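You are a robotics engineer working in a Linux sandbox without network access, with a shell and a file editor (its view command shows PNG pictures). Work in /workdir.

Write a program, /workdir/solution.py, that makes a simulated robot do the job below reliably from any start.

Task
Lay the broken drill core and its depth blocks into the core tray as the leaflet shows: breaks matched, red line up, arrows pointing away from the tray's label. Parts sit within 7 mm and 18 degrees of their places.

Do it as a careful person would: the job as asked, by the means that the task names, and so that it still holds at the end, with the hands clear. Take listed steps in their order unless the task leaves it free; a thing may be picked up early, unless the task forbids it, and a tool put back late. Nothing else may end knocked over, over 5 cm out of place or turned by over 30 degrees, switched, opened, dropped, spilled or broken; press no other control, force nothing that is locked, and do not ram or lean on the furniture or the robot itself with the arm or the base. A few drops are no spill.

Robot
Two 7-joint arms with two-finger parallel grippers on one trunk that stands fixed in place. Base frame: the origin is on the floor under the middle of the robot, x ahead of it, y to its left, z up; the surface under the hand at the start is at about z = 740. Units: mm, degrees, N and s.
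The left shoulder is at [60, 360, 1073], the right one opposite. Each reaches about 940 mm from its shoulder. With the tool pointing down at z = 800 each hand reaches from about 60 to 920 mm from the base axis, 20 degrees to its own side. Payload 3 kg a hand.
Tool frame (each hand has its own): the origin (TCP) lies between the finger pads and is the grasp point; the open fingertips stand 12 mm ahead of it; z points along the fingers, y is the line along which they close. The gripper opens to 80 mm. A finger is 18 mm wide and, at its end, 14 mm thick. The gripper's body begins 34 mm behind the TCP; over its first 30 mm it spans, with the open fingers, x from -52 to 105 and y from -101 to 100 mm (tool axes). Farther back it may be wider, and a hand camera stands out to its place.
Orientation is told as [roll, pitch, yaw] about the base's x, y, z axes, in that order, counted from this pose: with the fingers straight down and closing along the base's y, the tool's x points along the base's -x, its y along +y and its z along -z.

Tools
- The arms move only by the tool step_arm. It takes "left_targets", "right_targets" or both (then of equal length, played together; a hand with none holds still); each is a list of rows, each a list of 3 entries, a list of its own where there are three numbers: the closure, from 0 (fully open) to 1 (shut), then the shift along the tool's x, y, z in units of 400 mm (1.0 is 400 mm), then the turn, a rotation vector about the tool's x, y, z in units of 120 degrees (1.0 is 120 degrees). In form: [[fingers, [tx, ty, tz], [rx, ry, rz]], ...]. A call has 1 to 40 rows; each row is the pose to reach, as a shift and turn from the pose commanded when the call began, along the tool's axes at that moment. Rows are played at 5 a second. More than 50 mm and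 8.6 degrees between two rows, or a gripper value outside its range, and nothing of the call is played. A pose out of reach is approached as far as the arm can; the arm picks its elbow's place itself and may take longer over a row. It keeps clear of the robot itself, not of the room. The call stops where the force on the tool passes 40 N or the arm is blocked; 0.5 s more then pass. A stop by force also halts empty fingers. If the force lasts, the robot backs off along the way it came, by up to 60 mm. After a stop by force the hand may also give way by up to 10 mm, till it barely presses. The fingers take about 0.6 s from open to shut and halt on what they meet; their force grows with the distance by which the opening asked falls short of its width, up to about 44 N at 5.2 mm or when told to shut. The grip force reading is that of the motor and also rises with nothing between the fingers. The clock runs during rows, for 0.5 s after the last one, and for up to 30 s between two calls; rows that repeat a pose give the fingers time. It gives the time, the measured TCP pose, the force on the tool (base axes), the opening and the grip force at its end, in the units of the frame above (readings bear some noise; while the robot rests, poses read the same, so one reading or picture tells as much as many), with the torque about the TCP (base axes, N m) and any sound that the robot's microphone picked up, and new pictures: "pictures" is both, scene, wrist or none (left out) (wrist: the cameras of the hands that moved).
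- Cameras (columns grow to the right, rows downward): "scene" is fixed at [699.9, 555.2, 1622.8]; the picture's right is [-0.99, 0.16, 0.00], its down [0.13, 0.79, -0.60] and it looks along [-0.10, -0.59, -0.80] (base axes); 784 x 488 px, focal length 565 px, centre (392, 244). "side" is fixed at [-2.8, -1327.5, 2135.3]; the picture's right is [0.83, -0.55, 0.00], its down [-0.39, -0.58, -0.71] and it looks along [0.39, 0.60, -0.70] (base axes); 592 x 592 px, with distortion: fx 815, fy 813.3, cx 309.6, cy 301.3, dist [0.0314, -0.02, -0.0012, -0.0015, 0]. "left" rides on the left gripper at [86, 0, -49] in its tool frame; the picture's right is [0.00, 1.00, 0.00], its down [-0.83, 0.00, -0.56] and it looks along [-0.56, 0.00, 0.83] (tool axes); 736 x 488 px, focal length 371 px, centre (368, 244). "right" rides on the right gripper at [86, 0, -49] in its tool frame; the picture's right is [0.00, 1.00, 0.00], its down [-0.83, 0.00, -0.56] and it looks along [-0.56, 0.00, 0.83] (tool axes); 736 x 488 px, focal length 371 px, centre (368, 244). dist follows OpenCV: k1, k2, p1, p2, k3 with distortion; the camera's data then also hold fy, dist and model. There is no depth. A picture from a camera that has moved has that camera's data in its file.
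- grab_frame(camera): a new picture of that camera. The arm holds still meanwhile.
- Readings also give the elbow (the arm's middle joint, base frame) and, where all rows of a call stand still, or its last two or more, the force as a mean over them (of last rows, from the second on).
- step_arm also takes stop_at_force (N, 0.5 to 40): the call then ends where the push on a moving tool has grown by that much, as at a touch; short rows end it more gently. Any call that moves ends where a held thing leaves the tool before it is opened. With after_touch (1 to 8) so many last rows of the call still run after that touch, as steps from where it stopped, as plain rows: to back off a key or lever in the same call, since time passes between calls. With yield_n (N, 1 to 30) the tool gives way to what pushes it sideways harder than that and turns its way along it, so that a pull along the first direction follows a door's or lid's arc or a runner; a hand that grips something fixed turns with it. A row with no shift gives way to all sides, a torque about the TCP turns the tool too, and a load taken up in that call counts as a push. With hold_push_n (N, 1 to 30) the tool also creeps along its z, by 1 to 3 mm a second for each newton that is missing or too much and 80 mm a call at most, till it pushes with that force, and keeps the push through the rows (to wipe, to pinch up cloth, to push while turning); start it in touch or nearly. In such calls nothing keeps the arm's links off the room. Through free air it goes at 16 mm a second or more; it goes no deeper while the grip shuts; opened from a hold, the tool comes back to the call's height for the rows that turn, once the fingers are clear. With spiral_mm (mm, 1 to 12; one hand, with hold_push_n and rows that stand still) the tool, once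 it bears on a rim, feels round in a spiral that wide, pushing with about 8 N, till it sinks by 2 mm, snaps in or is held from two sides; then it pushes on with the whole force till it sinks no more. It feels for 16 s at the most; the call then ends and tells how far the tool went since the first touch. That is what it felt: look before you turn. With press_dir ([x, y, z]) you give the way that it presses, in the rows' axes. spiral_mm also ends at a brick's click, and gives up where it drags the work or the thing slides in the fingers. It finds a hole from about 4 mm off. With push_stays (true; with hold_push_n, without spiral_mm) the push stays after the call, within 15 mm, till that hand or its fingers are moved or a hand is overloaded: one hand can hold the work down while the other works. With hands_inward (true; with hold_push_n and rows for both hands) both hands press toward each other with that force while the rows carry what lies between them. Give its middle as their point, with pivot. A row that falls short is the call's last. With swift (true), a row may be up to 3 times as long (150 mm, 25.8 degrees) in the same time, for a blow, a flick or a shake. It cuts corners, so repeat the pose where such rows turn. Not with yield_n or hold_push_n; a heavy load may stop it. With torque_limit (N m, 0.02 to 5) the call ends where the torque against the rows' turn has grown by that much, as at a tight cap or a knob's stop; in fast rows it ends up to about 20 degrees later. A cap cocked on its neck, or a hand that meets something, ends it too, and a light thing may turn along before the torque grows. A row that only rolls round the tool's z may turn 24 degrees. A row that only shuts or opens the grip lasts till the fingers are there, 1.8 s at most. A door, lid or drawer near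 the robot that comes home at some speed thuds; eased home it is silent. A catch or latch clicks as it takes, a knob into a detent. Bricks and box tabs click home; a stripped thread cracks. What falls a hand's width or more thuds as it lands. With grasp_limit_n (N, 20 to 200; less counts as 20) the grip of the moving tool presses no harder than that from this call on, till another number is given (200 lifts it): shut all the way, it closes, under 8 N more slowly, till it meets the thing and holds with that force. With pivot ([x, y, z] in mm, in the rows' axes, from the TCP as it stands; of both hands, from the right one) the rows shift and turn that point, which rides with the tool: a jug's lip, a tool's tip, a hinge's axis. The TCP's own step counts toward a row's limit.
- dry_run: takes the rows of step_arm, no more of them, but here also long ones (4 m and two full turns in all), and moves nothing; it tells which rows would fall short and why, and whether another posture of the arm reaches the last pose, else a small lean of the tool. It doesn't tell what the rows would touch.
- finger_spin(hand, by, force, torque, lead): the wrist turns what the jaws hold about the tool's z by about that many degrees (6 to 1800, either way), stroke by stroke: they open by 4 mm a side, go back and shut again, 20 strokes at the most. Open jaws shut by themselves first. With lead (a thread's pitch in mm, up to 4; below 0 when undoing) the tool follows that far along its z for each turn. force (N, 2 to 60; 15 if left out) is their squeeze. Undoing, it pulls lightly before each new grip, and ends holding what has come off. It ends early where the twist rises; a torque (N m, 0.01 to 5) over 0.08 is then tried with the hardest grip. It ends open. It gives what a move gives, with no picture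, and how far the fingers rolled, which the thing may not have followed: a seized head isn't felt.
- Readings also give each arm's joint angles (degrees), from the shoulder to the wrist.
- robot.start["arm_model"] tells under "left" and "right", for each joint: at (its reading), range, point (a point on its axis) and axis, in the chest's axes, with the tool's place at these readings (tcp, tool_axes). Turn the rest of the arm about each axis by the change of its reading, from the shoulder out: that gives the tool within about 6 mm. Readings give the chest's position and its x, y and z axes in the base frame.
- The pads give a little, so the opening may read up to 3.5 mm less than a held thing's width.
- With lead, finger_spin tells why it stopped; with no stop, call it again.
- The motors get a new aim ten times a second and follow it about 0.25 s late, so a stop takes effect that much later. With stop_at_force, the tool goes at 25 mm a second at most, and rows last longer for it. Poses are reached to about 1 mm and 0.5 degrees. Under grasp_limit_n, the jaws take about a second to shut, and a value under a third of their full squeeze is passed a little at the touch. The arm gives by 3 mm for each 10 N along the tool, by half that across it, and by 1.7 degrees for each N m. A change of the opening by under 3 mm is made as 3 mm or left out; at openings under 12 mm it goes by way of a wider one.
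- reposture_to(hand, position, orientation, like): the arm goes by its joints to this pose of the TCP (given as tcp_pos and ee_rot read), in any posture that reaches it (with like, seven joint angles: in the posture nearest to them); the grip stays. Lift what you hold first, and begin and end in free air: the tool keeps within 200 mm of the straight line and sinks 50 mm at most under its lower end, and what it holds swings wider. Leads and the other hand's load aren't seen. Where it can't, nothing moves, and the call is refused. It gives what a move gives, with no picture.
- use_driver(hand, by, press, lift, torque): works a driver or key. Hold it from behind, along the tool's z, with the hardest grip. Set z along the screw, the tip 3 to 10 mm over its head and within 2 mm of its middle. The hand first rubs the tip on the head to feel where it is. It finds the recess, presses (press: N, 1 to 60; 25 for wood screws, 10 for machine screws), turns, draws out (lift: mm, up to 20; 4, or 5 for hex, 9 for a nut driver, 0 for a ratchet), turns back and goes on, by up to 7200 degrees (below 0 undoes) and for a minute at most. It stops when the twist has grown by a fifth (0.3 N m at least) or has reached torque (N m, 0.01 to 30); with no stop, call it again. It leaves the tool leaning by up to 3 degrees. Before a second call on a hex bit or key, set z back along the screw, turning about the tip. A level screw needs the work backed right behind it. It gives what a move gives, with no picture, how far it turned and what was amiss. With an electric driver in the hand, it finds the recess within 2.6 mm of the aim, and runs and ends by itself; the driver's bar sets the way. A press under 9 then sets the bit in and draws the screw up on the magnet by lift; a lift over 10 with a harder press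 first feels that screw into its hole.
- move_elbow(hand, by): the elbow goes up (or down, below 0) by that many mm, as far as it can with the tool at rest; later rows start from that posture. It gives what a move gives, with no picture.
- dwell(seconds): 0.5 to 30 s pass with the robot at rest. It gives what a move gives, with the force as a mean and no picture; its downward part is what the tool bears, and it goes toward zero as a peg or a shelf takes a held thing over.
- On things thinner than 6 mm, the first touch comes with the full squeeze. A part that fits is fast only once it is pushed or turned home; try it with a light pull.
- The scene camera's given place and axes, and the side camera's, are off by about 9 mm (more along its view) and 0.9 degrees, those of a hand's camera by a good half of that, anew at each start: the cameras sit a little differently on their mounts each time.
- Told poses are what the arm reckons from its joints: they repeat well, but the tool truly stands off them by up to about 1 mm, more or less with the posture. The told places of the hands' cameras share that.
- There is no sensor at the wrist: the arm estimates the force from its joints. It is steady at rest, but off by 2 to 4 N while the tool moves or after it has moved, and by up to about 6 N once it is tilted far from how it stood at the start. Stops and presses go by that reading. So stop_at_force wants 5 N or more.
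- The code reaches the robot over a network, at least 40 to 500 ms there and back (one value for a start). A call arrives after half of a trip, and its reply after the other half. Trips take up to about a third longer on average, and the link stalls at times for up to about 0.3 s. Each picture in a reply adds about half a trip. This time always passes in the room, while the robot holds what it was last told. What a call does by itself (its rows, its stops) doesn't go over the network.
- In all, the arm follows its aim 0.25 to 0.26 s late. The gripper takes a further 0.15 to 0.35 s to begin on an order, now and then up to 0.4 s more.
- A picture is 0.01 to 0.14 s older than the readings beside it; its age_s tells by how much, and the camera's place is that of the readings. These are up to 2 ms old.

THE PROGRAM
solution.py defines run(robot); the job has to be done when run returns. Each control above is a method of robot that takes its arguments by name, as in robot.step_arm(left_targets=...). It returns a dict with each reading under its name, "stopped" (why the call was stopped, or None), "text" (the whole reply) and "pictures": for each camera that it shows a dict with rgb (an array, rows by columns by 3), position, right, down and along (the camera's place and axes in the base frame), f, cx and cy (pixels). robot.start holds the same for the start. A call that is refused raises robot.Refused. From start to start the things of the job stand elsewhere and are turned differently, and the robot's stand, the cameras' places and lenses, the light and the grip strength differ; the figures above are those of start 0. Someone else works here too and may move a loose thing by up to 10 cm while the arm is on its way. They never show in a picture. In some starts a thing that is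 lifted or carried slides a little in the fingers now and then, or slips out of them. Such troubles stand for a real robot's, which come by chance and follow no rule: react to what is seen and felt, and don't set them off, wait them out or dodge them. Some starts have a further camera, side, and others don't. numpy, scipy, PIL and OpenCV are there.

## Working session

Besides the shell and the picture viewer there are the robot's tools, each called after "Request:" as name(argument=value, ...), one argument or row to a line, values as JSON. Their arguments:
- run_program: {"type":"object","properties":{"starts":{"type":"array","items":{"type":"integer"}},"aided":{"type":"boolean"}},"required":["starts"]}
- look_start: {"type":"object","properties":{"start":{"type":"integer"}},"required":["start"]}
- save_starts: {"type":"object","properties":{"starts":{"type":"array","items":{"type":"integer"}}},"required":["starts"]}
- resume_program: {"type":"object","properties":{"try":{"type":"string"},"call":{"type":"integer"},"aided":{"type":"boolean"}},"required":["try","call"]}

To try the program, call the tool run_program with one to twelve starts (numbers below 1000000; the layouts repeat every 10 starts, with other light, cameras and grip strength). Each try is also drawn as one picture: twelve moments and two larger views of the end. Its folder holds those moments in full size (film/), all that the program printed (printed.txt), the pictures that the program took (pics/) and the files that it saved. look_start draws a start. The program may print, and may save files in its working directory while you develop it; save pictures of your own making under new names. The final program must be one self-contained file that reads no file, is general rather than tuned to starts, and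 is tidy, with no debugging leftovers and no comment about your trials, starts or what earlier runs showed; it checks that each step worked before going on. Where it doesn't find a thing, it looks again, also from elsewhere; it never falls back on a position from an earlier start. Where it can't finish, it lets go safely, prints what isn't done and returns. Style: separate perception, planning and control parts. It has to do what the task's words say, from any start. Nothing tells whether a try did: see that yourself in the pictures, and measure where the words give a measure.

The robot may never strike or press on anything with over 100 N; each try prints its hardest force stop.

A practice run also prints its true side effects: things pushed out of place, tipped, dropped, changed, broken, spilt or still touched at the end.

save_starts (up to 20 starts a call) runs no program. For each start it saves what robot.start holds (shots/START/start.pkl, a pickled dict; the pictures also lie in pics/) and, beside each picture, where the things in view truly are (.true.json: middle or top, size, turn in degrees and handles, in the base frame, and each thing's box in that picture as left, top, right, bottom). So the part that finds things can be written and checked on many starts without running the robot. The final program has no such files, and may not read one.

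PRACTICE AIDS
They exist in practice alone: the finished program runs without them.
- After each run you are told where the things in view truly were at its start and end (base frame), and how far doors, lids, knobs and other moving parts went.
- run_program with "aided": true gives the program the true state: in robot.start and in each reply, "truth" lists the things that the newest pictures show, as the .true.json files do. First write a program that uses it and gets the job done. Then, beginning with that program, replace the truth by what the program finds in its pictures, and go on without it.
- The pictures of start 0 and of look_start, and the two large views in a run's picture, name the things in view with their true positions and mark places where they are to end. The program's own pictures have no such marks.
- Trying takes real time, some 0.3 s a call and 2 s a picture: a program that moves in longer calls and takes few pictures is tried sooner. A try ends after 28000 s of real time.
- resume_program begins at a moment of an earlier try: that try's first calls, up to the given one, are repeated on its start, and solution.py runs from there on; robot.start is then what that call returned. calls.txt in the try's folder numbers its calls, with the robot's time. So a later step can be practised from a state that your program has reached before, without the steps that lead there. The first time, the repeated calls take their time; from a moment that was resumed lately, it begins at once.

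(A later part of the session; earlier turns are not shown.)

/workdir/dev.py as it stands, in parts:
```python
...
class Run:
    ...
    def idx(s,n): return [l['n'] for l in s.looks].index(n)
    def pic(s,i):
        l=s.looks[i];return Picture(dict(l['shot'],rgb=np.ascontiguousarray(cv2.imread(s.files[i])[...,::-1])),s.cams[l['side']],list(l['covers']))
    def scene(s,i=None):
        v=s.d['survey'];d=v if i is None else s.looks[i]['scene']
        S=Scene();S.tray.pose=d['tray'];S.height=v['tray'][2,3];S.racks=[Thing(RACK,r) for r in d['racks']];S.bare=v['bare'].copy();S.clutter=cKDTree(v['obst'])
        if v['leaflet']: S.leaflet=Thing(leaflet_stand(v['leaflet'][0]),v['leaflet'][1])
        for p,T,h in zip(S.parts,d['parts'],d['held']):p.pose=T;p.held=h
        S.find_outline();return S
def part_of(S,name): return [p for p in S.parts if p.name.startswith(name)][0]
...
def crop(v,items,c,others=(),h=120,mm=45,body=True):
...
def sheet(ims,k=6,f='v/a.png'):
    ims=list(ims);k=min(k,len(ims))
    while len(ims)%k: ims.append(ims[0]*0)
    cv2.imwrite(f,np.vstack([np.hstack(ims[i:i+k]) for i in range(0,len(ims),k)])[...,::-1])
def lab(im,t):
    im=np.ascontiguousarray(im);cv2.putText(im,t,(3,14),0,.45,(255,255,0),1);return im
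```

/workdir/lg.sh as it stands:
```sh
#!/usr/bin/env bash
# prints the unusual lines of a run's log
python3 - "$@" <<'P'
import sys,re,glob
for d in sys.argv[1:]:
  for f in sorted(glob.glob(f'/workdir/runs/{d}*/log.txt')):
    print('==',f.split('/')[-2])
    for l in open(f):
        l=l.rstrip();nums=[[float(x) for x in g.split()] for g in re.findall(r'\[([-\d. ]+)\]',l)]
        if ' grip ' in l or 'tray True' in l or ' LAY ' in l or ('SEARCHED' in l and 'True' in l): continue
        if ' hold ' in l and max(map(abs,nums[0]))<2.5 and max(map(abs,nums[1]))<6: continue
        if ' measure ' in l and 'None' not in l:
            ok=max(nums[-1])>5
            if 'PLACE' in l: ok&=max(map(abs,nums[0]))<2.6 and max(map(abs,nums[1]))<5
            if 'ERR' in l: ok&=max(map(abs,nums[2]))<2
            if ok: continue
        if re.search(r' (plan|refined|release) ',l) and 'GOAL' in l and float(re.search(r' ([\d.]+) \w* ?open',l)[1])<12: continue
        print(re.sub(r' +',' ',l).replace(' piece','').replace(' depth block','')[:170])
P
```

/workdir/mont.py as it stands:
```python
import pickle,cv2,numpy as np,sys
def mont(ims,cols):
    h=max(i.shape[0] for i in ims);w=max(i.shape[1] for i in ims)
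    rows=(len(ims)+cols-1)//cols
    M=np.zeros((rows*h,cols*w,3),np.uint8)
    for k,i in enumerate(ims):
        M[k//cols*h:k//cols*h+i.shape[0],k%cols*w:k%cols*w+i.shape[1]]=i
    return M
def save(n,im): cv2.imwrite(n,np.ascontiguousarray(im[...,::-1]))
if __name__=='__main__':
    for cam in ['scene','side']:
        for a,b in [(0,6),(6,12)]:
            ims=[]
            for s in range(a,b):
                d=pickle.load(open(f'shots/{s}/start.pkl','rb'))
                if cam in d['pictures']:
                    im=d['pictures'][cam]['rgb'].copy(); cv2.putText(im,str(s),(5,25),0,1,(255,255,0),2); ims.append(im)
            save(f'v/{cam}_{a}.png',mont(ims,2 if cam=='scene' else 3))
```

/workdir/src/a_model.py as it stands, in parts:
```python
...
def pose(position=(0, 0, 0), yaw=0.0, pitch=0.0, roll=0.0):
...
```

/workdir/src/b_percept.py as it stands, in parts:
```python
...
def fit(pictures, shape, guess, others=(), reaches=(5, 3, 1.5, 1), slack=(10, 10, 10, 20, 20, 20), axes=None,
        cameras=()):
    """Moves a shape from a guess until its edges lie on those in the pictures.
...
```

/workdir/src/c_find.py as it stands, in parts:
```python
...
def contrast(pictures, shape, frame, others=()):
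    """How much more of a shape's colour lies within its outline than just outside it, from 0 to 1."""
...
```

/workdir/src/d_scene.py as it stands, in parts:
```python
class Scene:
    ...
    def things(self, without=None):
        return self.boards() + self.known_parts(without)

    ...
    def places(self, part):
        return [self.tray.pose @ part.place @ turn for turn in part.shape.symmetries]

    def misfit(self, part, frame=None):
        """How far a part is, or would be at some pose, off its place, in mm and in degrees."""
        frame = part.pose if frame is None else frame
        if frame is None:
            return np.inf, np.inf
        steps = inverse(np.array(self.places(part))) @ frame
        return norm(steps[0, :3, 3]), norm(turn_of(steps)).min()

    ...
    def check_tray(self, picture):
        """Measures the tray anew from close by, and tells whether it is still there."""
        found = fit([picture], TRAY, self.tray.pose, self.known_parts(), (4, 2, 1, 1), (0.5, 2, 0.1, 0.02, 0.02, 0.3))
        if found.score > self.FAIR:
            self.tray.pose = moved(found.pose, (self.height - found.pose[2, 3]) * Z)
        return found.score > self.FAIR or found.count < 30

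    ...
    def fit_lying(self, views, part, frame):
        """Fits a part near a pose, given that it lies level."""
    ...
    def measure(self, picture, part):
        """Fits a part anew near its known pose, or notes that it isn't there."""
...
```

Request:
run_program(
  starts=[34,39,31,35,38],
  aided=true,
)

```text
start 34: the program ran to its end; ended at 860 s after 381 calls; force stops 0; side effects: none; picture: runs/018_start34/film.png
truly, at the start (base frame, mm): yellow depth block middle [581.0, -176.0, 760.0], turned -174.0 degrees; short laterite piece middle [550.0, -373.0, 758.0], turned -57.0 degrees; long laterite piece middle [861.0, 276.0, 758.0], turned -123.0 degrees; short sandstone piece middle [648.0, 172.0, 766.0], turned 90.0 degrees; long sandstone piece middle [637.0, -600.0, 758.0], turned -27.0 degrees; green depth block middle [581.0, -10.0, 760.0], turned -46.0 degrees; long marl piece middle [648.0, 298.0, 766.0], turned -90.0 degrees; short marl piece middle [858.0, -456.0, 758.0], turned 82.0 degrees; long limestone piece middle [865.0, -376.0, 758.0], turned 2.0 degrees; short limestone piece middle [561.0, 143.0, 758.0], turned 155.0 degrees; red depth block middle [546.0, -73.0, 760.0], turned -156.0 degrees; short basalt piece middle [558.0, -460.0, 758.0], turned -90.0 degrees; long basalt piece middle [716.0, 183.0, 766.0], turned -90.0 degrees; short granite piece middle [784.0, 317.0, 766.0], turned 90.0 degrees; long granite piece middle [768.0, -355.0, 766.0], turned -90.0 degrees; white depth block middle [542.0, -230.0, 760.0], turned -86.0 degrees
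truly, at the end (base frame, mm): yellow depth block middle [773.0, 33.0, 765.0], turned -90.0 degrees; short laterite piece middle [773.0, -10.0, 763.0], turned -90.0 degrees; long laterite piece middle [774.0, -78.0, 763.0], turned -90.0 degrees; short sandstone piece middle [774.0, -150.0, 763.0], turned -90.0 degrees; long sandstone piece middle [773.0, -214.0, 763.0], turned -90.0 degrees; green depth block middle [715.0, 31.0, 765.0], turned 90.0 degrees; long marl piece middle [715.0, -26.0, 763.0], turned -90.0 degrees; short marl piece middle [715.0, -91.0, 763.0], turned -90.0 degrees; long limestone piece middle [715.0, -163.0, 763.0], turned -90.0 degrees; short limestone piece middle [715.0, -230.0, 763.0], turned -90.0 degrees; red depth block middle [657.0, 34.0, 765.0], turned 90.0 degrees; short basalt piece middle [656.0, -7.0, 763.0], turned -90.0 degrees; long basalt piece middle [657.0, -73.0, 763.0], turned -90.0 degrees; short granite piece middle [657.0, -134.0, 763.0], turned -90.0 degrees; long granite piece middle [657.0, -200.0, 763.0], turned -90.0 degrees; white depth block middle [657.0, -252.0, 765.0], turned -90.0 degrees
Not done: the short basalt piece is not at its place in the tray.
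Not done: the long basalt piece is not at its place in the tray.

start 39: the program ran to its end; ended at 1188 s after 465 calls; force stops 0; side effects: none; picture: runs/018_start39/film.png
truly, at the start (base frame, mm): yellow depth block middle [543.0, -304.0, 760.0], turned -26.0 degrees; short laterite piece middle [632.0, -300.0, 766.0], turned -90.0 degrees; long laterite piece middle [557.0, 163.0, 758.0], turned -108.0 degrees; short sandstone piece middle [632.0, 195.0, 766.0], turned 90.0 degrees; long sandstone piece middle [700.0, -419.0, 766.0], turned -90.0 degrees; green depth block middle [553.0, 55.0, 760.0], turned -25.0 degrees; long marl piece middle [687.0, 446.0, 758.0], turned 108.0 degrees; short marl piece middle [951.0, -344.0, 758.0], turned -109.0 degrees; long limestone piece middle [547.0, -460.0, 758.0], turned -123.0 degrees; short limestone piece middle [545.0, 309.0, 758.0], turned -86.0 degrees; red depth block middle [569.0, -207.0, 760.0], turned 47.0 degrees; short basalt piece middle [547.0, -118.0, 758.0], turned -107.0 degrees; long basalt piece middle [921.0, 272.0, 758.0], turned -88.0 degrees; short granite piece middle [850.0, 193.0, 758.0], turned 178.0 degrees; long granite piece middle [768.0, -305.0, 766.0], turned -90.0 degrees; white depth block middle [561.0, -16.0, 760.0], turned -38.0 degrees
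truly, at the end (base frame, mm): yellow depth block middle [773.0, 83.0, 765.0], turned 90.0 degrees; short laterite piece middle [773.0, 40.0, 763.0], turned -90.0 degrees; long laterite piece middle [774.0, -28.0, 763.0], turned -90.0 degrees; short sandstone piece middle [774.0, -98.0, 763.0], turned -90.0 degrees; long sandstone piece middle [773.0, -163.0, 763.0], turned -90.0 degrees; green depth block middle [716.0, 84.0, 765.0], turned 90.0 degrees; long marl piece middle [715.0, 25.0, 763.0], turned -90.0 degrees; short marl piece middle [715.0, -41.0, 763.0], turned -90.0 degrees; long limestone piece middle [715.0, -113.0, 763.0], turned -90.0 degrees; short limestone piece middle [715.0, -179.0, 763.0], turned -90.0 degrees; red depth block middle [657.0, 84.0, 765.0], turned 90.0 degrees; short basalt piece middle [657.0, 42.0, 763.0], turned -90.0 degrees; long basalt piece middle [657.0, -23.0, 763.0], turned -90.0 degrees; short granite piece middle [657.0, -83.0, 763.0], turned -90.0 degrees; long granite piece middle [656.0, -150.0, 763.0], turned -90.0 degrees; white depth block middle [657.0, -202.0, 765.0], turned 90.0 degrees

start 31: the program ran to its end; ended at 1016 s after 438 calls; force stops 0; side effects: none; picture: runs/018_start31/film.png
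truly, at the start (base frame, mm): yellow depth block middle [581.0, -92.0, 760.0], turned -27.0 degrees; short laterite piece middle [682.0, -300.0, 766.0], turned -90.0 degrees; long laterite piece middle [905.0, 194.0, 758.0], turned 165.0 degrees; short sandstone piece middle [919.0, 297.0, 758.0], turned 98.0 degrees; long sandstone piece middle [588.0, -395.0, 758.0], turned 87.0 degrees; green depth block middle [600.0, 8.0, 760.0], turned -39.0 degrees; long marl piece middle [692.0, 319.0, 766.0], turned -90.0 degrees; short marl piece middle [818.0, -439.0, 766.0], turned -90.0 degrees; long limestone piece middle [618.0, -528.0, 758.0], turned -16.0 degrees; short limestone piece middle [605.0, 266.0, 758.0], turned -61.0 degrees; red depth block middle [593.0, -254.0, 760.0], turned 81.0 degrees; short basalt piece middle [926.0, -366.0, 758.0], turned 81.0 degrees; long basalt piece middle [760.0, 203.0, 766.0], turned -90.0 degrees; short granite piece middle [689.0, 435.0, 758.0], turned -160.0 degrees; long granite piece middle [818.0, -306.0, 766.0], turned -90.0 degrees; white depth block middle [601.0, 103.0, 760.0], turned -24.0 degrees
truly, at the end (base frame, mm): yellow depth block middle [823.0, 83.0, 765.0], turned 90.0 degrees; short laterite piece middle [823.0, 40.0, 763.0], turned -89.0 degrees; long laterite piece middle [823.0, -27.0, 763.0], turned -90.0 degrees; short sandstone piece middle [824.0, -98.0, 763.0], turned -90.0 degrees; long sandstone piece middle [822.0, -161.0, 763.0], turned -90.0 degrees; green depth block middle [765.0, 83.0, 765.0], turned -90.0 degrees; long marl piece middle [764.0, 25.0, 763.0], turned -90.0 degrees; short marl piece middle [766.0, -39.0, 763.0], turned -90.0 degrees; long limestone piece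 middle [765.0, -112.0, 763.0], turned -90.0 degrees; short limestone piece middle [765.0, -179.0, 763.0], turned -90.0 degrees; red depth block middle [707.0, 82.0, 765.0], turned 91.0 degrees; short basalt piece middle [706.0, 42.0, 763.0], turned -90.0 degrees; long basalt piece middle [707.0, -22.0, 763.0], turned -90.0 degrees; short granite piece middle [707.0, -84.0, 763.0], turned -90.0 degrees; long granite piece middle [706.0, -150.0, 763.0], turned -90.0 degrees; white depth block middle [707.0, -202.0, 765.0], turned 91.0 degrees
Not done: the yellow depth block is not at its place in the tray.
Not done: the short granite piece is not at its place in the tray.

start 35: the program ran to its end; ended at 874 s after 396 calls; force stops 0; side effects: none; picture: runs/018_start35/film.png
truly, at the start (base frame, mm): yellow depth block middle [566.0, -201.0, 760.0], turned -7.0 degrees; short laterite piece middle [581.0, -748.0, 758.0], turned -174.0 degrees; long laterite piece middle [895.0, 81.0, 758.0], turned 19.0 degrees; short sandstone piece middle [557.0, -74.0, 758.0], turned 178.0 degrees; long sandstone piece middle [700.0, -619.0, 766.0], turned -90.0 degrees; green depth block middle [570.0, -151.0, 760.0], turned 103.0 degrees; long marl piece middle [632.0, 121.0, 766.0], turned -90.0 degrees; short marl piece middle [892.0, -640.0, 758.0], turned 95.0 degrees; long limestone piece middle [632.0, -626.0, 766.0], turned 90.0 degrees; short limestone piece middle [900.0, 192.0, 758.0], turned 58.0 degrees; red depth block middle [562.0, -656.0, 760.0], turned -104.0 degrees; short basalt piece middle [700.0, -497.0, 766.0], turned -90.0 degrees; long basalt piece middle [570.0, 162.0, 758.0], turned 65.0 degrees; short granite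 piece middle [652.0, 250.0, 758.0], turned 33.0 degrees; long granite piece middle [555.0, -531.0, 758.0], turned 121.0 degrees; white depth block middle [559.0, 79.0, 760.0], turned -66.0 degrees
truly, at the end (base frame, mm): yellow depth block middle [774.0, -117.0, 765.0], turned -90.0 degrees; short laterite piece middle [773.0, -160.0, 763.0], turned -89.0 degrees; long laterite piece middle [774.0, -229.0, 763.0], turned -90.0 degrees; short sandstone piece middle [772.0, -299.0, 763.0], turned -90.0 degrees; long sandstone piece middle [774.0, -364.0, 763.0], turned -90.0 degrees; green depth block middle [715.0, -118.0, 765.0], turned 90.0 degrees; long marl piece middle [715.0, -175.0, 763.0], turned -90.0 degrees; short marl piece middle [715.0, -240.0, 763.0], turned -90.0 degrees; long limestone piece middle [715.0, -313.0, 763.0], turned -90.0 degrees; short limestone piece middle [715.0, -379.0, 763.0], turned -90.0 degrees; red depth block middle [657.0, -118.0, 765.0], turned -90.0 degrees; short basalt piece middle [656.0, -157.0, 763.0], turned -90.0 degrees; long basalt piece middle [658.0, -222.0, 763.0], turned -90.0 degrees; short granite piece middle [657.0, -282.0, 763.0], turned -90.0 degrees; long granite piece middle [656.0, -350.0, 763.0], turned -90.0 degrees; white depth block middle [657.0, -402.0, 765.0], turned -90.0 degrees

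start 38: the program ran to its end; ended at 797 s after 344 calls; force stops 0; side effects: none; picture: runs/018_start38/film.png
truly, at the start (base frame, mm): yellow depth block middle [592.0, -19.0, 760.0], turned -16.0 degrees; short laterite piece middle [560.0, -237.0, 758.0], turned 165.0 degrees; long laterite piece middle [782.0, 230.0, 766.0], turned -87.0 degrees; short sandstone piece middle [562.0, 103.0, 758.0], turned 60.0 degrees; long sandstone piece middle [700.0, -419.0, 766.0], turned -90.0 degrees; green depth block middle [577.0, -87.0, 760.0], turned -150.0 degrees; long marl piece middle [872.0, 279.0, 758.0], turned -92.0 degrees; short marl piece middle [846.0, -437.0, 758.0], turned 88.0 degrees; long limestone piece middle [632.0, -426.0, 766.0], turned 90.0 degrees; short limestone piece middle [541.0, 237.0, 758.0], turned 17.0 degrees; red depth block middle [551.0, -142.0, 760.0], turned -77.0 degrees; short basalt piece middle [551.0, -416.0, 758.0], turned 65.0 degrees; long basalt piece middle [715.0, 221.0, 766.0], turned -87.0 degrees; short granite piece middle [775.0, 359.0, 766.0], turned 93.0 degrees; long granite piece middle [769.0, -280.0, 766.0], turned 90.0 degrees; white depth block middle [542.0, -314.0, 760.0], turned 55.0 degrees
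truly, at the end (base frame, mm): yellow depth block middle [772.0, 83.0, 765.0], turned 90.0 degrees; short laterite piece middle [773.0, 40.0, 763.0], turned -90.0 degrees; long laterite piece middle [774.0, -28.0, 763.0], turned -90.0 degrees; short sandstone piece middle [773.0, -100.0, 763.0], turned -90.0 degrees; long sandstone piece middle [774.0, -163.0, 763.0], turned -90.0 degrees; green depth block middle [715.0, 84.0, 765.0], turned 90.0 degrees; long marl piece middle [715.0, 25.0, 763.0], turned -90.0 degrees; short marl piece middle [715.0, -41.0, 763.0], turned -90.0 degrees; long limestone piece middle [716.0, -113.0, 763.0], turned -90.0 degrees; short limestone piece middle [715.0, -180.0, 763.0], turned -91.0 degrees; red depth block middle [657.0, 84.0, 765.0], turned -90.0 degrees; short basalt piece middle [656.0, 42.0, 763.0], turned -90.0 degrees; long basalt piece middle [657.0, -22.0, 763.0], turned -90.0 degrees; short granite piece middle [657.0, -83.0, 763.0], turned -90.0 degrees; long granite piece middle [657.0, -150.0, 763.0], turned -90.0 degrees; white depth block middle [657.0, -202.0, 765.0], turned 90.0 degrees
```

```bash
cd /workdir && ./lg.sh 018_start34 018_start31
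```

```text
== 018_start34
 53 90 survey True [ 714.8 -109.3 739.9][-90. 0. 0.] 2 racks, leaflet [ 0. 108.8 -0. ] missing ['short marl', 'long limestone'] 310s
 56 124 FOUND short marl [ 858.1 -453.6 757.9][82.1 -0. 0.4] ERR [-0.1 0.6 -0.1] 0
 59 132 FOUND long limestone [ 864.3 -375.3 757.9][ 1.9 0. -1. ] ERR [ 0.3 0.7 -0.1] -0
 95 210 plan long laterite left 18.7 squar open 44 lift 0.0 REST [552. 60. 757.9][180. -0. 0.] 3.6s
319 696 measure white PLACE [-0.9 0.3 0. ][-0.2 0. 0. ] ERR [-0.2 -0.2 -0.1] -0 scores [2.6 2.6 3.6 1.2 0.9 0.8 1.3 2.6 1.1 1.2 0.7 1. 0.8 1.3 1. 0.8 0.7 1. 0.6 0.7 1. 1.
319 696 INSPECT
321 701 measure short granite PLACE [ 6.3 0.9 15.3][ 0. -2.3 0.3] ERR [ 0.4 -4.5 15.1] 0 scores [7.8 7.8 7.8 3.4 7.9 7.9 3.6 7.6 7.6 2.5 7.4 3.1 4.4 2.9 8.6]
323 707 measure short basalt PLACE [-1.6 -0.1 7.7][ 0. 4.7 -1.2] ERR [0.6 1.7 7.3] 0 scores [5.5 5.6 6. 3.1 2.6 0. 3.4 2.1 2.1 1.9 2.8 2.9 0. ]
323 707 measure long basalt PLACE [-9. 1.6 21.9][-0.6 7.2 -0.1] ERR [ 1.2 10.6 21.7] -1 scores [6.8 6.9 6.9 3.8 5. 5. 6.7 4.3 4.6 3.2 3.1 3.3 2. 1. 7.9]
323 707 plan long basalt left 2.1 squar open 44 lift 0.0 REST [560. 84. 757.9][ 0. -0. 0.] 0.2s
334 736 measure short granite PLACE [11. 0.8 0. ][-0.7 -0. 0.5] ERR [ 0.5 -9.3 -0.1] -1 scores [3.3 3.3 3.3 3.8 3.3 4.5 2.5 2. 2.3 1.7 1.6]
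334 736 plan NO MOVE
334 736 INSPECT
342 755 measure long granite PLACE [ 0.3 -1.6 0. ][-0.1 0. -3.9] ERR [-2. 0.3 -0.1] -0 scores [7.7 7.8 7.8 7.8 5.3 7.8 4.9 4.2 3. 3.2 3.1 3.5 0.6 2.5 6.3]
344 760 measure short basalt PLACE [-1.8 -0. 8.1][-0.1 7. -0.9] ERR [0.4 2. 7.7] -0 scores [5. 5.1 6.5 2.6 3. 0. 4.1 2.3 2.2 2.5 1.7 2.5 0. ]
344 760 measure long basalt PLACE [-9. 1.6 22.1][-0.7 7.3 -0. ] ERR [ 1.1 10.7 21.9] -1 scores [6.8 6.9 6.9 4.2 4.1 4.2 6.9 4.9 6. 3.6 3.5 4.9 3.2 1. 7.8]
347 770 plan long basalt left 2.1 squar open 44 lift 0.0 REST [560. 84. 757.9][ 0. -0. 0.] 0.2s
355 787 measure short basalt PLACE [2.2 0.2 0. ][-0.1 -0. 0.5] ERR [ 0.7 -2. -0.1] -0 scores [8. 7.8 7.8 3.7 4.7 5. 4.3 4.7 2.6 5.3 2.4 5.3]
355 787 INSPECT
363 806 measure short basalt PLACE [1. 0. 9.9][-0.2 -1.4 -0.4] ERR [ 0.5 -0.8 9.9] -0 scores [5.3 5.3 5.8 3.2 1.9 0. 3.9 2.4 2.2 2.1 2.4 3. 0. ]
363 806 measure long basalt PLACE [-7.5 1.6 21.9][-0.3 4.1 -0.1] ERR [ 1.1 9.2 21.8] -0 scores [5.9 6. 6. 3.5 3.6 3.6 6.1 4.4 4.9 2.8 4.2 4. 1.4 1.5 8.2]
363 806 plan long basalt left 2.1 squar open 44 lift 0.0 REST [560. 84. 757.9][ 0. -0. 0.] 0.2s
369 827 measure long basalt PLACE [3. 0.3 0. ][-0.1 -0. -1.6] ERR [-0.2 -1.3 -0.1] -0 scores [4.7 7.7 7.7 4.9 4.8 0. 1.4 4.1 4.8 5.5 1.8 3.4 0.5 0.8 0. ]
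371 830 INSPECT
378 846 measure short basalt PLACE [-1.1 -0.1 6.4][ 0. 2.8 -1.4] ERR [0.6 1.3 6.2] 0 scores [5.5 5.2 5.9 2.2 3.2 0. 3.7 1.8 2.4 2.4 2.6 2.4 0. ]
378 846 measure long basalt PLACE [-5.4 0.9 14.9][-1. 7.2 -1.6] ERR [ 0.6 7.2 14.6] -1 scores [5.9 6.3 6.3 6.6 3.8 7.1 3.2 3.5 4.7 3.8 3. 3.4 3.1 1. 3.6]
381 860 END real 1016s cpu 181s 299 MB worst seen [15.8 7.5] true tilt 0
== 018_start31
 51 87 survey True [764.7 -60.4 740. ][-90. 0. 0.] 2 racks, leaflet [ 0.1 107.8 -0.1] missing ['short sandstone', 'short marl'] 299s
 54 122 FOUND short marl [ 818.5 -441.6 766. ][-89.9 0. 0.4] ERR [ 0.5 -0.9 -0. ] 0
 62 140 FOUND short sandstone [918.4 294.9 758. ][98.5 -0. 2.1] ERR [-0.9 -0.3 -0. ] 0
 76 170 plan short laterite right 20.4 squar open 44 lift 0.0 REST [ 604. -168. 758.][180. -0. 0.] 2.6s
107 240 plan long laterite left 25.6 squar open 44 lift 0.0 REST [ 604. -168. 758.][180. -0. 0.] 2.9s
141 314 plan short sandstone left 27.8 squar open 44 lift 0.0 REST [604. -84. 758.][180. -0. 0.] 1.2s
147 330 refined short sandstone left 8.3 squar open 44 lift 0.0 REST [604. -84. 758.][180. -0. 0.] 0.0s
175 389 measure short sandstone PLACE [-1.5 1.9 -0. ][-0.1 -0. -8.9] ERR [ 1.4 0.4 -0. ] 0 tilt 9 scores [4.7 8. 8. ]
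203 451 hold [-2.9 0. -2.3][ 0. -4.1 0.1] ERR [-0.5 -3.5 -1.8] 0 tilt 1
220 485 plan short marl right 15.5 squar open 44 lift 0.0 REST [ 600. -120. 758.][180. -0. 0.] 3.0s
249 554 measure short marl PLACE [-1.4 1.7 -0. ][-0.3 -0. -8.9] ERR [ 1.1 -0.4 -0. ] -0 tilt 9 scores [5.8 8.5 8.7]
288 637 plan short basalt right 20.4 touch open 80 lift 0.0 REST [ 900. -366.3 757.9][82.6 -0. -3.9] 1.3s
297 659 short right [ 885.9 -401.8 848.9] yaw 163 tilt 32 lean 12 aim [ 886. -402.8 854.6] yaw 163 tilt 32 lean 11
298 659 plan short basalt right 20.7 touch open 80 lift 0.0 REST [ 933.6 -370.3 758. ][ 81.9 -0. -50.1] 0.2s
302 667 short right [ 886.3 -404.2 781.7] yaw 150 tilt 32 lean -13 aim [ 885.1 -404.8 778.2] yaw 150 tilt 32 lean -12
304 672 short right [ 918.9 -408.9 775. ] yaw 150 tilt 32 lean -12 aim [ 919.9 -409.1 778.7] yaw 150 tilt 32 lean -13
306 674 measure short basalt [ 896.5 -364.9 758. ][ 79.7 -0. -142.8] ERR [-1. -2. -0.] -4 tilt 90 scores [0. 0. 5.9 4.1 5.5]
306 674 plan short basalt right 110.8 squar open 44 lift 0.0 REST [ 604. -120. 758.][ 180. -0. -108.] 6.4s
309 691 plan short basalt right 64.7 squar open 44 lift 0.0 REST [ 604. -120. 758.][180. -0. -54.] 3.9s
323 725 plan short basalt left 17.5 touch open 80 lift 0.0 REST [602.7 -93.9 757.9][-179.5 -0. -52.3] 0.2s
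332 748 short left [ 562.4 -140.3 779.3] yaw -74 tilt 12 lean 12 aim [ 562.5 -139.3 775.4] yaw -74 tilt 12 lean 12
336 755 short left [ 550.8 -108.3 825.9] yaw -74 tilt 12 lean 12 aim [ 551. -110.2 832.6] yaw -74 tilt 13 lean 13
400 893 measure white PLACE [ 0.2 -0.5 0.1][ 0.7 -0. -0. ] ERR [-0.3 -1. -0.1] -0 scores [3. 3.1 3.8 0.6 1.5 1.4 1.7 2.1 1.4 1. 1.1 1.5 0.5 0.8 1.3 0.8 2. 1.3 1.1 1. 0.9 
400 893 INSPECT
402 900 measure short sandstone PLACE [-3.2 2.1 -0. ][-0.4 -0. -9.6] ERR [ 1.2 0.6 -0. ] -0 tilt 12 scores [7.4 7.4 7.4 7.8 2.9 7.8 7.2 3.2 1.8 2. 1.2 0.6 7.2]
402 900 measure long sandstone PLACE [-2.6 -0.3 0. ][-0.3 -0. -1.4] ERR [ 0.7 -1.2 -0. ] -0 scores [7.3 7.7 7.7 3. 3.2 0. 3. 2.8 1.6 1.3 0.5 0.5 0.3 0.2 2.6]
402 900 measure short granite PLACE [ 6.1 1.6 18.5][ 0.1 -7. 0.3] ERR [ 1.7 -5.6 18.1] 0 scores [7.2 7.2 7.2 7.1 4.3 7.1 3.1 5.6 3.8 3.9 5.8 3.3 7.1 3.6 7.4]
406 915 measure short laterite PLACE [-1.2 1.7 -0.1][-0.1 -0. 5. ] ERR [ 1.4 0.2 -0. ] -1 scores [8.5 8.9 8.9]
406 915 measure long laterite PLACE [-1.5 1.8 -0. ][ 0.2 -0. 5. ] ERR [ 1.4 -0.8 -0. ] 0 scores [7.4 7.4 7.4 4.2 5.2 5.5 5.6 4. 0.9 1.3 0.6 0.7 5.6]
406 915 measure green PLACE [ 1.8 -2.5 -0.1][0.7 0. 0. ] ERR [ 2.3 0.5 -0.1] 1 scores [6. 4.1 6.3 4.1 4.1 2.8 3.1 4.1 6.4 4.1 4.5 3.7 3.6 3.8 3.9 3.3 4.1 3.6 2.8 2.5 3.2 
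406 915 measure short marl PLACE [-1.2 1.4 -0. ][ 0.1 -0. -10.2] ERR [ 0. -1.3 -0. ] 0 tilt 9 scores [10.4 10.4 10.4]
411 932 INSPECT
413 938 measure short sandstone PLACE [-3.3 2.2 -0. ][-0.5 -0. -9.9] ERR [ 1.2 0.9 -0. ] -1 tilt 12 scores [7.6 7.5 7.5 7.6 2.5 7.6 4.8 3.2 0.5 0.8 0.6 6. ]
413 938 measure long sandstone PLACE [-2.8 0.1 0. ][-0.4 -0. -0.5] ERR [ 1. -0.8 -0. ] -1 scores [7.3 7.4 7.4 2.9 3.4 0. 3. 3. 1.1 1.9 0.5 0.7 0.3 0.2 2. ]
413 938 measure short granite PLACE [ 5.9 1.5 18. ][ 0.1 -6.8 0.2] ERR [ 1.6 -5.2 17.6] -0 scores [7.2 7.2 7.2 3.5 7.4 7.4 4.4 6.6 3.7 3.6 7.3 3.1 7.2 4.3 7.4]
413 938 measure white PLACE [-1.6 0.5 6.4][ 0.9 -2.5 0.5] ERR [0.3 1.4 6.2] -0 scores [7.6 7.4 8.1]
419 956 measure short marl PLACE [-1.3 1.3 -0. ][-0.1 -0. -9.7] ERR [-0. -1. -0.] -0 tilt 9 scores [10.4 10.5 10.5]
427 980 measure white PLACE [0.6 0.5 0.1][ 0.7 -0. -0. ] ERR [ 0. -1. -0.1] -0 scores [1.7 4. 4. 0.7 1.4 1.9 0.5 2. 1.3 4. 1.7 2.1 1. 1.1 1.1 1.5 1.1 1.4 1.6 2.5 1.7 1.6 
427 980 INSPECT
429 987 measure short sandstone PLACE [-3.1 1.9 -0. ][ -0.8 -0. -10.3] ERR [ 1. 0.7 -0. ] -1 tilt 12 scores [7.5 7.8 7.8 7.9 2.7 7.9 4.5 2.4 2.4 2.5 2.1 1.1 1.2 1.2 5.4]
429 987 measure long sandstone PLACE [-2.8 0.2 0. ][ 0.4 -0. 0.4] ERR [ 1.1 -0.8 -0. ] 0 scores [6.8 7. 7. 3. 3.3 0. 3.2 3. 2.4 1.5 0.5 0.5 0.3 0.2 2.2]
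429 987 measure short granite PLACE [ 5.6 1.5 17. ][-0.1 -6.3 0.5] ERR [ 1.6 -4.9 16.6] -0 scores [7.3 7.3 7.3 4.9 7.4 7.4 4. 7.2 3.7 5.1 7.1 3. 7.2 3.6 7.5]
435 1003 measure yellow PLACE [-2.2 6. 3.2][ 2.7 -0. -46. ] ERR [5.3 1.1 3.2] 3 scores [5.2 5.1 5.1 4.5 5.2 2.9 4.1 6.9 5.5 5. 4.3 2.7 3.9 5.3 5.3 2.5 3. 2.7 2.7 3.6 3.9 
435 1003 measure green PLACE [ 2.4 -3.1 -0.1][0.1 0. 0. ] ERR [ 2.5 1.4 -0.1] 0 scores [6. 4.5 6.8 4.4 3.6 2.2 2.9 4.8 6.9 4.4 4.8 3.5 2.8 3.8 4. 2.3 4.8 4.6 2.9 2.1 3.1 
435 1003 measure short marl PLACE [-1.3 1.4 -0. ][ -0. -0. -10.] ERR [-0.4 -1. -0. ] -0 tilt 9 scores [10.4 10.5 10.5]
438 1016 END real 1176s cpu 188s 304 MB worst seen [18.1 46.1] true tilt 12
```

```bash
cd /workdir && cat dev.py pv.py && python pv.py 1.0 018_start34,319,321,323 018_start31,435
```

```text
import os
os.environ['OMP_NUM_THREADS']='1';os.environ['OPENBLAS_NUM_THREADS']='1'
import glob,pickle,re,time,sys
from mont import mont,save
for f in sorted(glob.glob('/workdir/src/[a-z]_*.py')): exec(compile(open(f).read(),f,'exec'))
np.set_printoptions(precision=2,suppress=True,linewidth=170)
TR={0:(715,-259),1:(765,-59),2:(715,-109),3:(765,-159),4:(715,-109),5:(715,-259),6:(715,-159),7:(715,-159),8:(715,-59),9:(715,-59)}
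def toolof(o,side):
    r,p,y=o[side+'_ee_rot'];return pose(o[side+'_tcp_pos'],y,p,r)@np.diag([-1.,1,-1,1])
def fingers(gap):
    out=[]
    for s in(1,-1):
        out.append(np.array([(x,s*(gap/2+y),z) for x in(-9.5,9.5) for y,z in((0,12.5),(14,12.5),(0,-7),(16,-7))]))
        out.append(np.array([(x,s*(gap/2+y),z) for x in(-11,11) for y,z in((9,-6),(17,-6),(14,-34),(28,-30))]))
    return out
def picof(o,cams,side=None):
    side=side or o['side'];T=toolof(o,side)
    return Picture(o['pictures'][side],cams[side],[apply(T,c) for c in fingers(o[side+'_finger_gap'])])
def draw(p,items,im=None,others=(),g=1.3,s=1):
    if im is None: im=cv2.resize(np.clip(p.rgb*g,0,255).astype(np.uint8),None,fx=s,fy=s,interpolation=cv2.INTER_CUBIC)
    for sh,T in items:
        e=find_edges(p,sh,T,[o for o in others if o.pose is not T],3)
        if e is None: continue
        for a,w in zip(p.project(apply(T,e.points)),e.weights):
            u,v=((a+.5)*s-.5).round().astype(int);im[max(v,0):v+min(s,2),max(u,0):u+min(s,2)]=(0,255,0) if w>.5 else (255,0,255)
    return im
def load(f):
    d=pickle.load(open(f,'rb'));l,r,T=pickle.load(open(f.replace('out.pkl','cal.pkl'),'rb'))
    cams={k:Camera() for k in('left','right')};cams['left'].__dict__.update(l);cams['right'].__dict__.update(r)
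    P=[picof(o,cams) for o in d['out'] if o['tag']!='finger']
    return P,T,TRUTH(int(re.search(r'start(\d+)',f)[1])),cams
def TRUTH(s):
    import json
    T={}
    for st in (s%10,s%10+10):
        for f in sorted(glob.glob(f'/workdir/shots/{st}/pics/*.true.json')):
            for t in json.load(open(f))['things']: T.setdefault(t['name'],t)
    return T
SETS=[f.replace('cal.pkl','out.pkl') for f in sorted(glob.glob('/workdir/runs/00[56]_*/cal.pkl'))]
SH={n:s for _,r in LEAFLET for n,_,s in r}
class Run:
    def __init__(s,name):
        s.dir=glob.glob(f'/workdir/runs/{name}*')[0] if '/' not in name else name
        s.d=pickle.load(open(s.dir+'/state.pkl','rb'));s.looks=s.d['looks'];s.start=int(re.search(r'start(\d+)',s.dir)[1])
        s.files=[f for f in sorted(glob.glob(s.dir+'/pics/*.png'),key=lambda f:int(os.path.basename(f).split('_')[0])) if '/000_' not in f]
        s.cams={k:Camera() for k in SIDES}
        for k in SIDES: s.cams[k].__dict__.update(s.d['cams'][k])
    def idx(s,n): return [l['n'] for l in s.looks].index(n)
    def pic(s,i):
        l=s.looks[i];return Picture(dict(l['shot'],rgb=np.ascontiguousarray(cv2.imread(s.files[i])[...,::-1])),s.cams[l['side']],list(l['covers']))
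    def scene(s,i=None):
        v=s.d['survey'];d=v if i is None else s.looks[i]['scene']
        S=Scene();S.tray.pose=d['tray'];S.height=v['tray'][2,3];S.racks=[Thing(RACK,r) for r in d['racks']];S.bare=v['bare'].copy();S.clutter=cKDTree(v['obst'])
        if v['leaflet']: S.leaflet=Thing(leaflet_stand(v['leaflet'][0]),v['leaflet'][1])
        for p,T,h in zip(S.parts,d['parts'],d['held']):p.pose=T;p.held=h
        S.find_outline();return S
def part_of(S,name): return [p for p in S.parts if p.name.startswith(name)][0]
def mapim(S):
    O=S.clutter.data;pts=O[np.argsort(O[:,2])];im=cv2.resize(np.dstack([S.bare*70]*3).astype(np.uint8),None,fx=2,fy=2,interpolation=0)
    for t in S.solids(): cv2.polylines(im,[cv2.convexHull(((apply(t.pose,t.shape.corners)[:,1::-1]-[-1000,380])/2).astype(np.int32))],True,(255,255,255))
    col=cv2.applyColorMap(np.clip((pts[:,2]-720)*.8,0,255).astype(np.uint8),cv2.COLORMAP_TURBO)[:,0,::-1]
    for q,k in zip(((pts[:,:2]-[380,-1000])/2).astype(int),col):
        if q.min()>=0: im[q[0]:q[0]+2,q[1]:q[1]+2]=k
    return im
def crop(v,items,c,others=(),h=120,mm=45,body=True):
    s=h/(mm*v.focal/norm(v.eye-c));u,w=v.project(c)
    M=np.array([[s,0,h-s*u],[0,s,h-s*w]])
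    im=cv2.warpAffine(np.clip(v.rgb*1.3,0,255).astype(np.uint8),M,(2*h,2*h),flags=cv2.INTER_CUBIC)
    for sh,T in items:
        e=None if T is None else find_edges(v,sh,T,others,3)
        if e is None: continue
        for a,k in zip(v.project(apply(T,e.points)),e.weights):
            x,y=(M@np.r_[a,1]).round().astype(int)
            if min(x,y)>=0: im[y:y+2,x:x+2]=(0,255,0) if k>.5 else (255,0,255)
    if not body: return im
    b=cv2.warpAffine((v.body(items[0][0])*v.open*255).astype(np.uint8),M,(2*h,2*h))
    return np.vstack([im,np.dstack([b]*3)])
def sheet(ims,k=6,f='v/a.png'):
    ims=list(ims);k=min(k,len(ims))
    while len(ims)%k: ims.append(ims[0]*0)
    cv2.imwrite(f,np.vstack([np.hstack(ims[i:i+k]) for i in range(0,len(ims),k)])[...,::-1])
def lab(im,t):
    im=np.ascontiguousarray(im);cv2.putText(im,t,(3,14),0,.45,(255,255,0),1);return im
from dev import *
ims=[];s=float(sys.argv[1])
for a in sys.argv[2:]:
    r,*ns=a.split(',');R=Run(r)
    for n in ns:
        i=min(range(len(R.looks)),key=lambda i:abs(R.looks[i]['n']-int(n)));im=cv2.resize(R.pic(i).rgb,None,fx=s,fy=s,interpolation=cv2.INTER_AREA)
        cv2.putText(im,str(R.looks[i]['n']),(5,20),0,.7,(255,255,0),2);ims.append(im)
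k=min(len(ims),int(1250/ims[0].shape[1]))
while len(ims)%k: ims.append(ims[0]*0)
cv2.imwrite('v/a.png',np.vstack([np.hstack(ims[i:i+k]) for i in range(0,len(ims),k)])[...,::-1])
```

View /workdir/v/a.png

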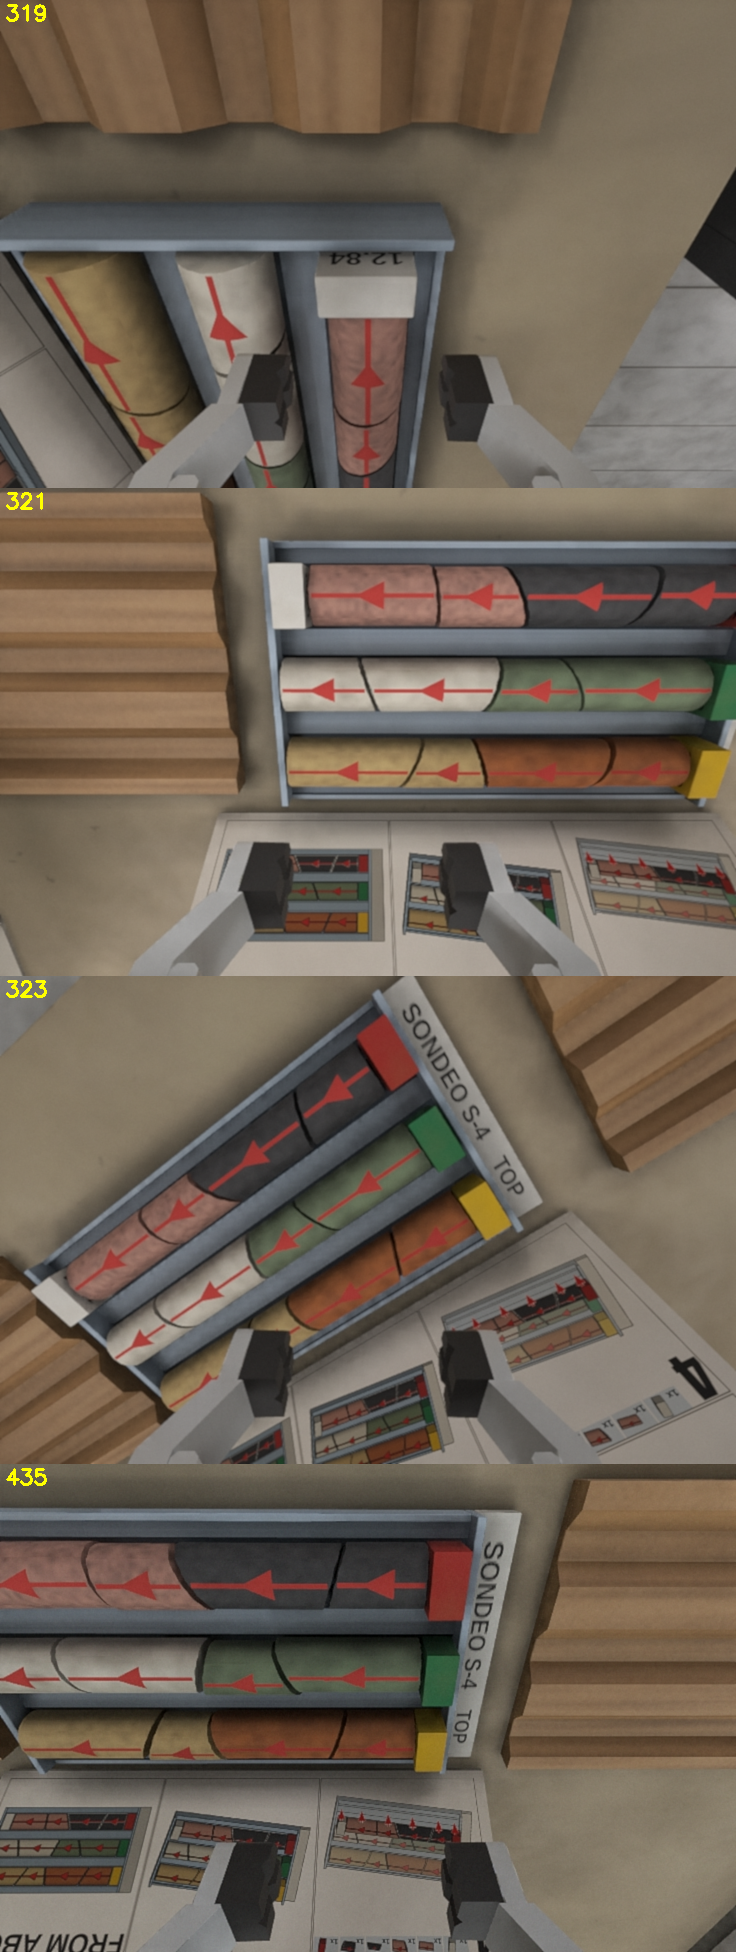

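```bash
cd /workdir && cat > t35.py <<'E'
from dev import *
ims=[]
for run,n,name in [('018_start34',319,'white'),('018_start34',321,'short granite'),('018_start34',323,'short basalt'),('018_start34',323,'long basalt'),('018_start31',435,'yellow'),('018_start31',400,'white')]:
    R=Run(run);i=R.idx(n);S=R.scene(i);v=R.pic(i)
    for q in S.parts:
        if S.misfit(q)[0]>5:q.pose=S.places(q)[0]
    S.check_tray(v)
    p=part_of(S,name)
    a=S.fit_lying([v],p,p.pose)
    print(name,'lying',a.score,'edge',fit([v],p.shape,a.pose,S.things(p),reaches=(1,),slack=(.01,)*6).score,'contrast',contrast([v],p.shape,a.pose,S.things(p)))
    o=S.things(p)
    S.measure(v,p)
    print('   chosen','edge',fit([v],p.shape,p.pose,S.things(p),reaches=(1,),slack=(.01,)*6).score,'contrast',contrast([v],p.shape,p.pose,S.things(p)),S.misfit(p))
    ims+=[lab(crop(v,[(p.shape,T)],a.pose[:3,3],o,h=150,mm=55),name) for T in(a.pose,p.pose)]
sheet(ims,4)
E
python t35.py
```

```text
white lying 0.25915094922520543 edge 0.7066146092514722 contrast 0.27945519888321624
   chosen edge 0.9436052799723559 contrast 0.277839275735402 (np.float64(1.9616301823114144), np.float64(0.7677392124552151))
short granite lying 0.776417961466524 edge 0.7802039464637224 contrast 0.8795100821002642
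   chosen edge 0.8425717944816008 contrast 0.927166013718024 (np.float64(16.599285641726706), np.float64(2.2775880359482))
short basalt lying 0.5605443578890594 edge 0.5569541399836344 contrast 0.8979746139952302
   chosen edge 0.798656307025725 contrast 0.9332123323512157 (np.float64(8.388411504676345), np.float64(5.563129181848123))
long basalt lying 0.6820670098256458 edge 0.6431588872567269 contrast 0.9488573389957093
   chosen edge 0.8800403508844036 contrast 0.8779369773898973 (np.float64(23.69418042105846), np.float64(7.144365051792271))
yellow lying 0.5243487099642612 edge 0.5796470470724706 contrast 0.8208062421949459
   chosen edge 0.7050841950758456 contrast 0.8577211258689297 (np.float64(7.099418098924776), np.float64(46.11041307395739))
white lying 0.3031042945726079 edge 0.9308137022976006 contrast 0.2906328953784272
   chosen edge 0.9308333757513009 contrast 0.29030100537104214 (np.float64(0.35650285514513763), np.float64(0.6746706207758754))
```

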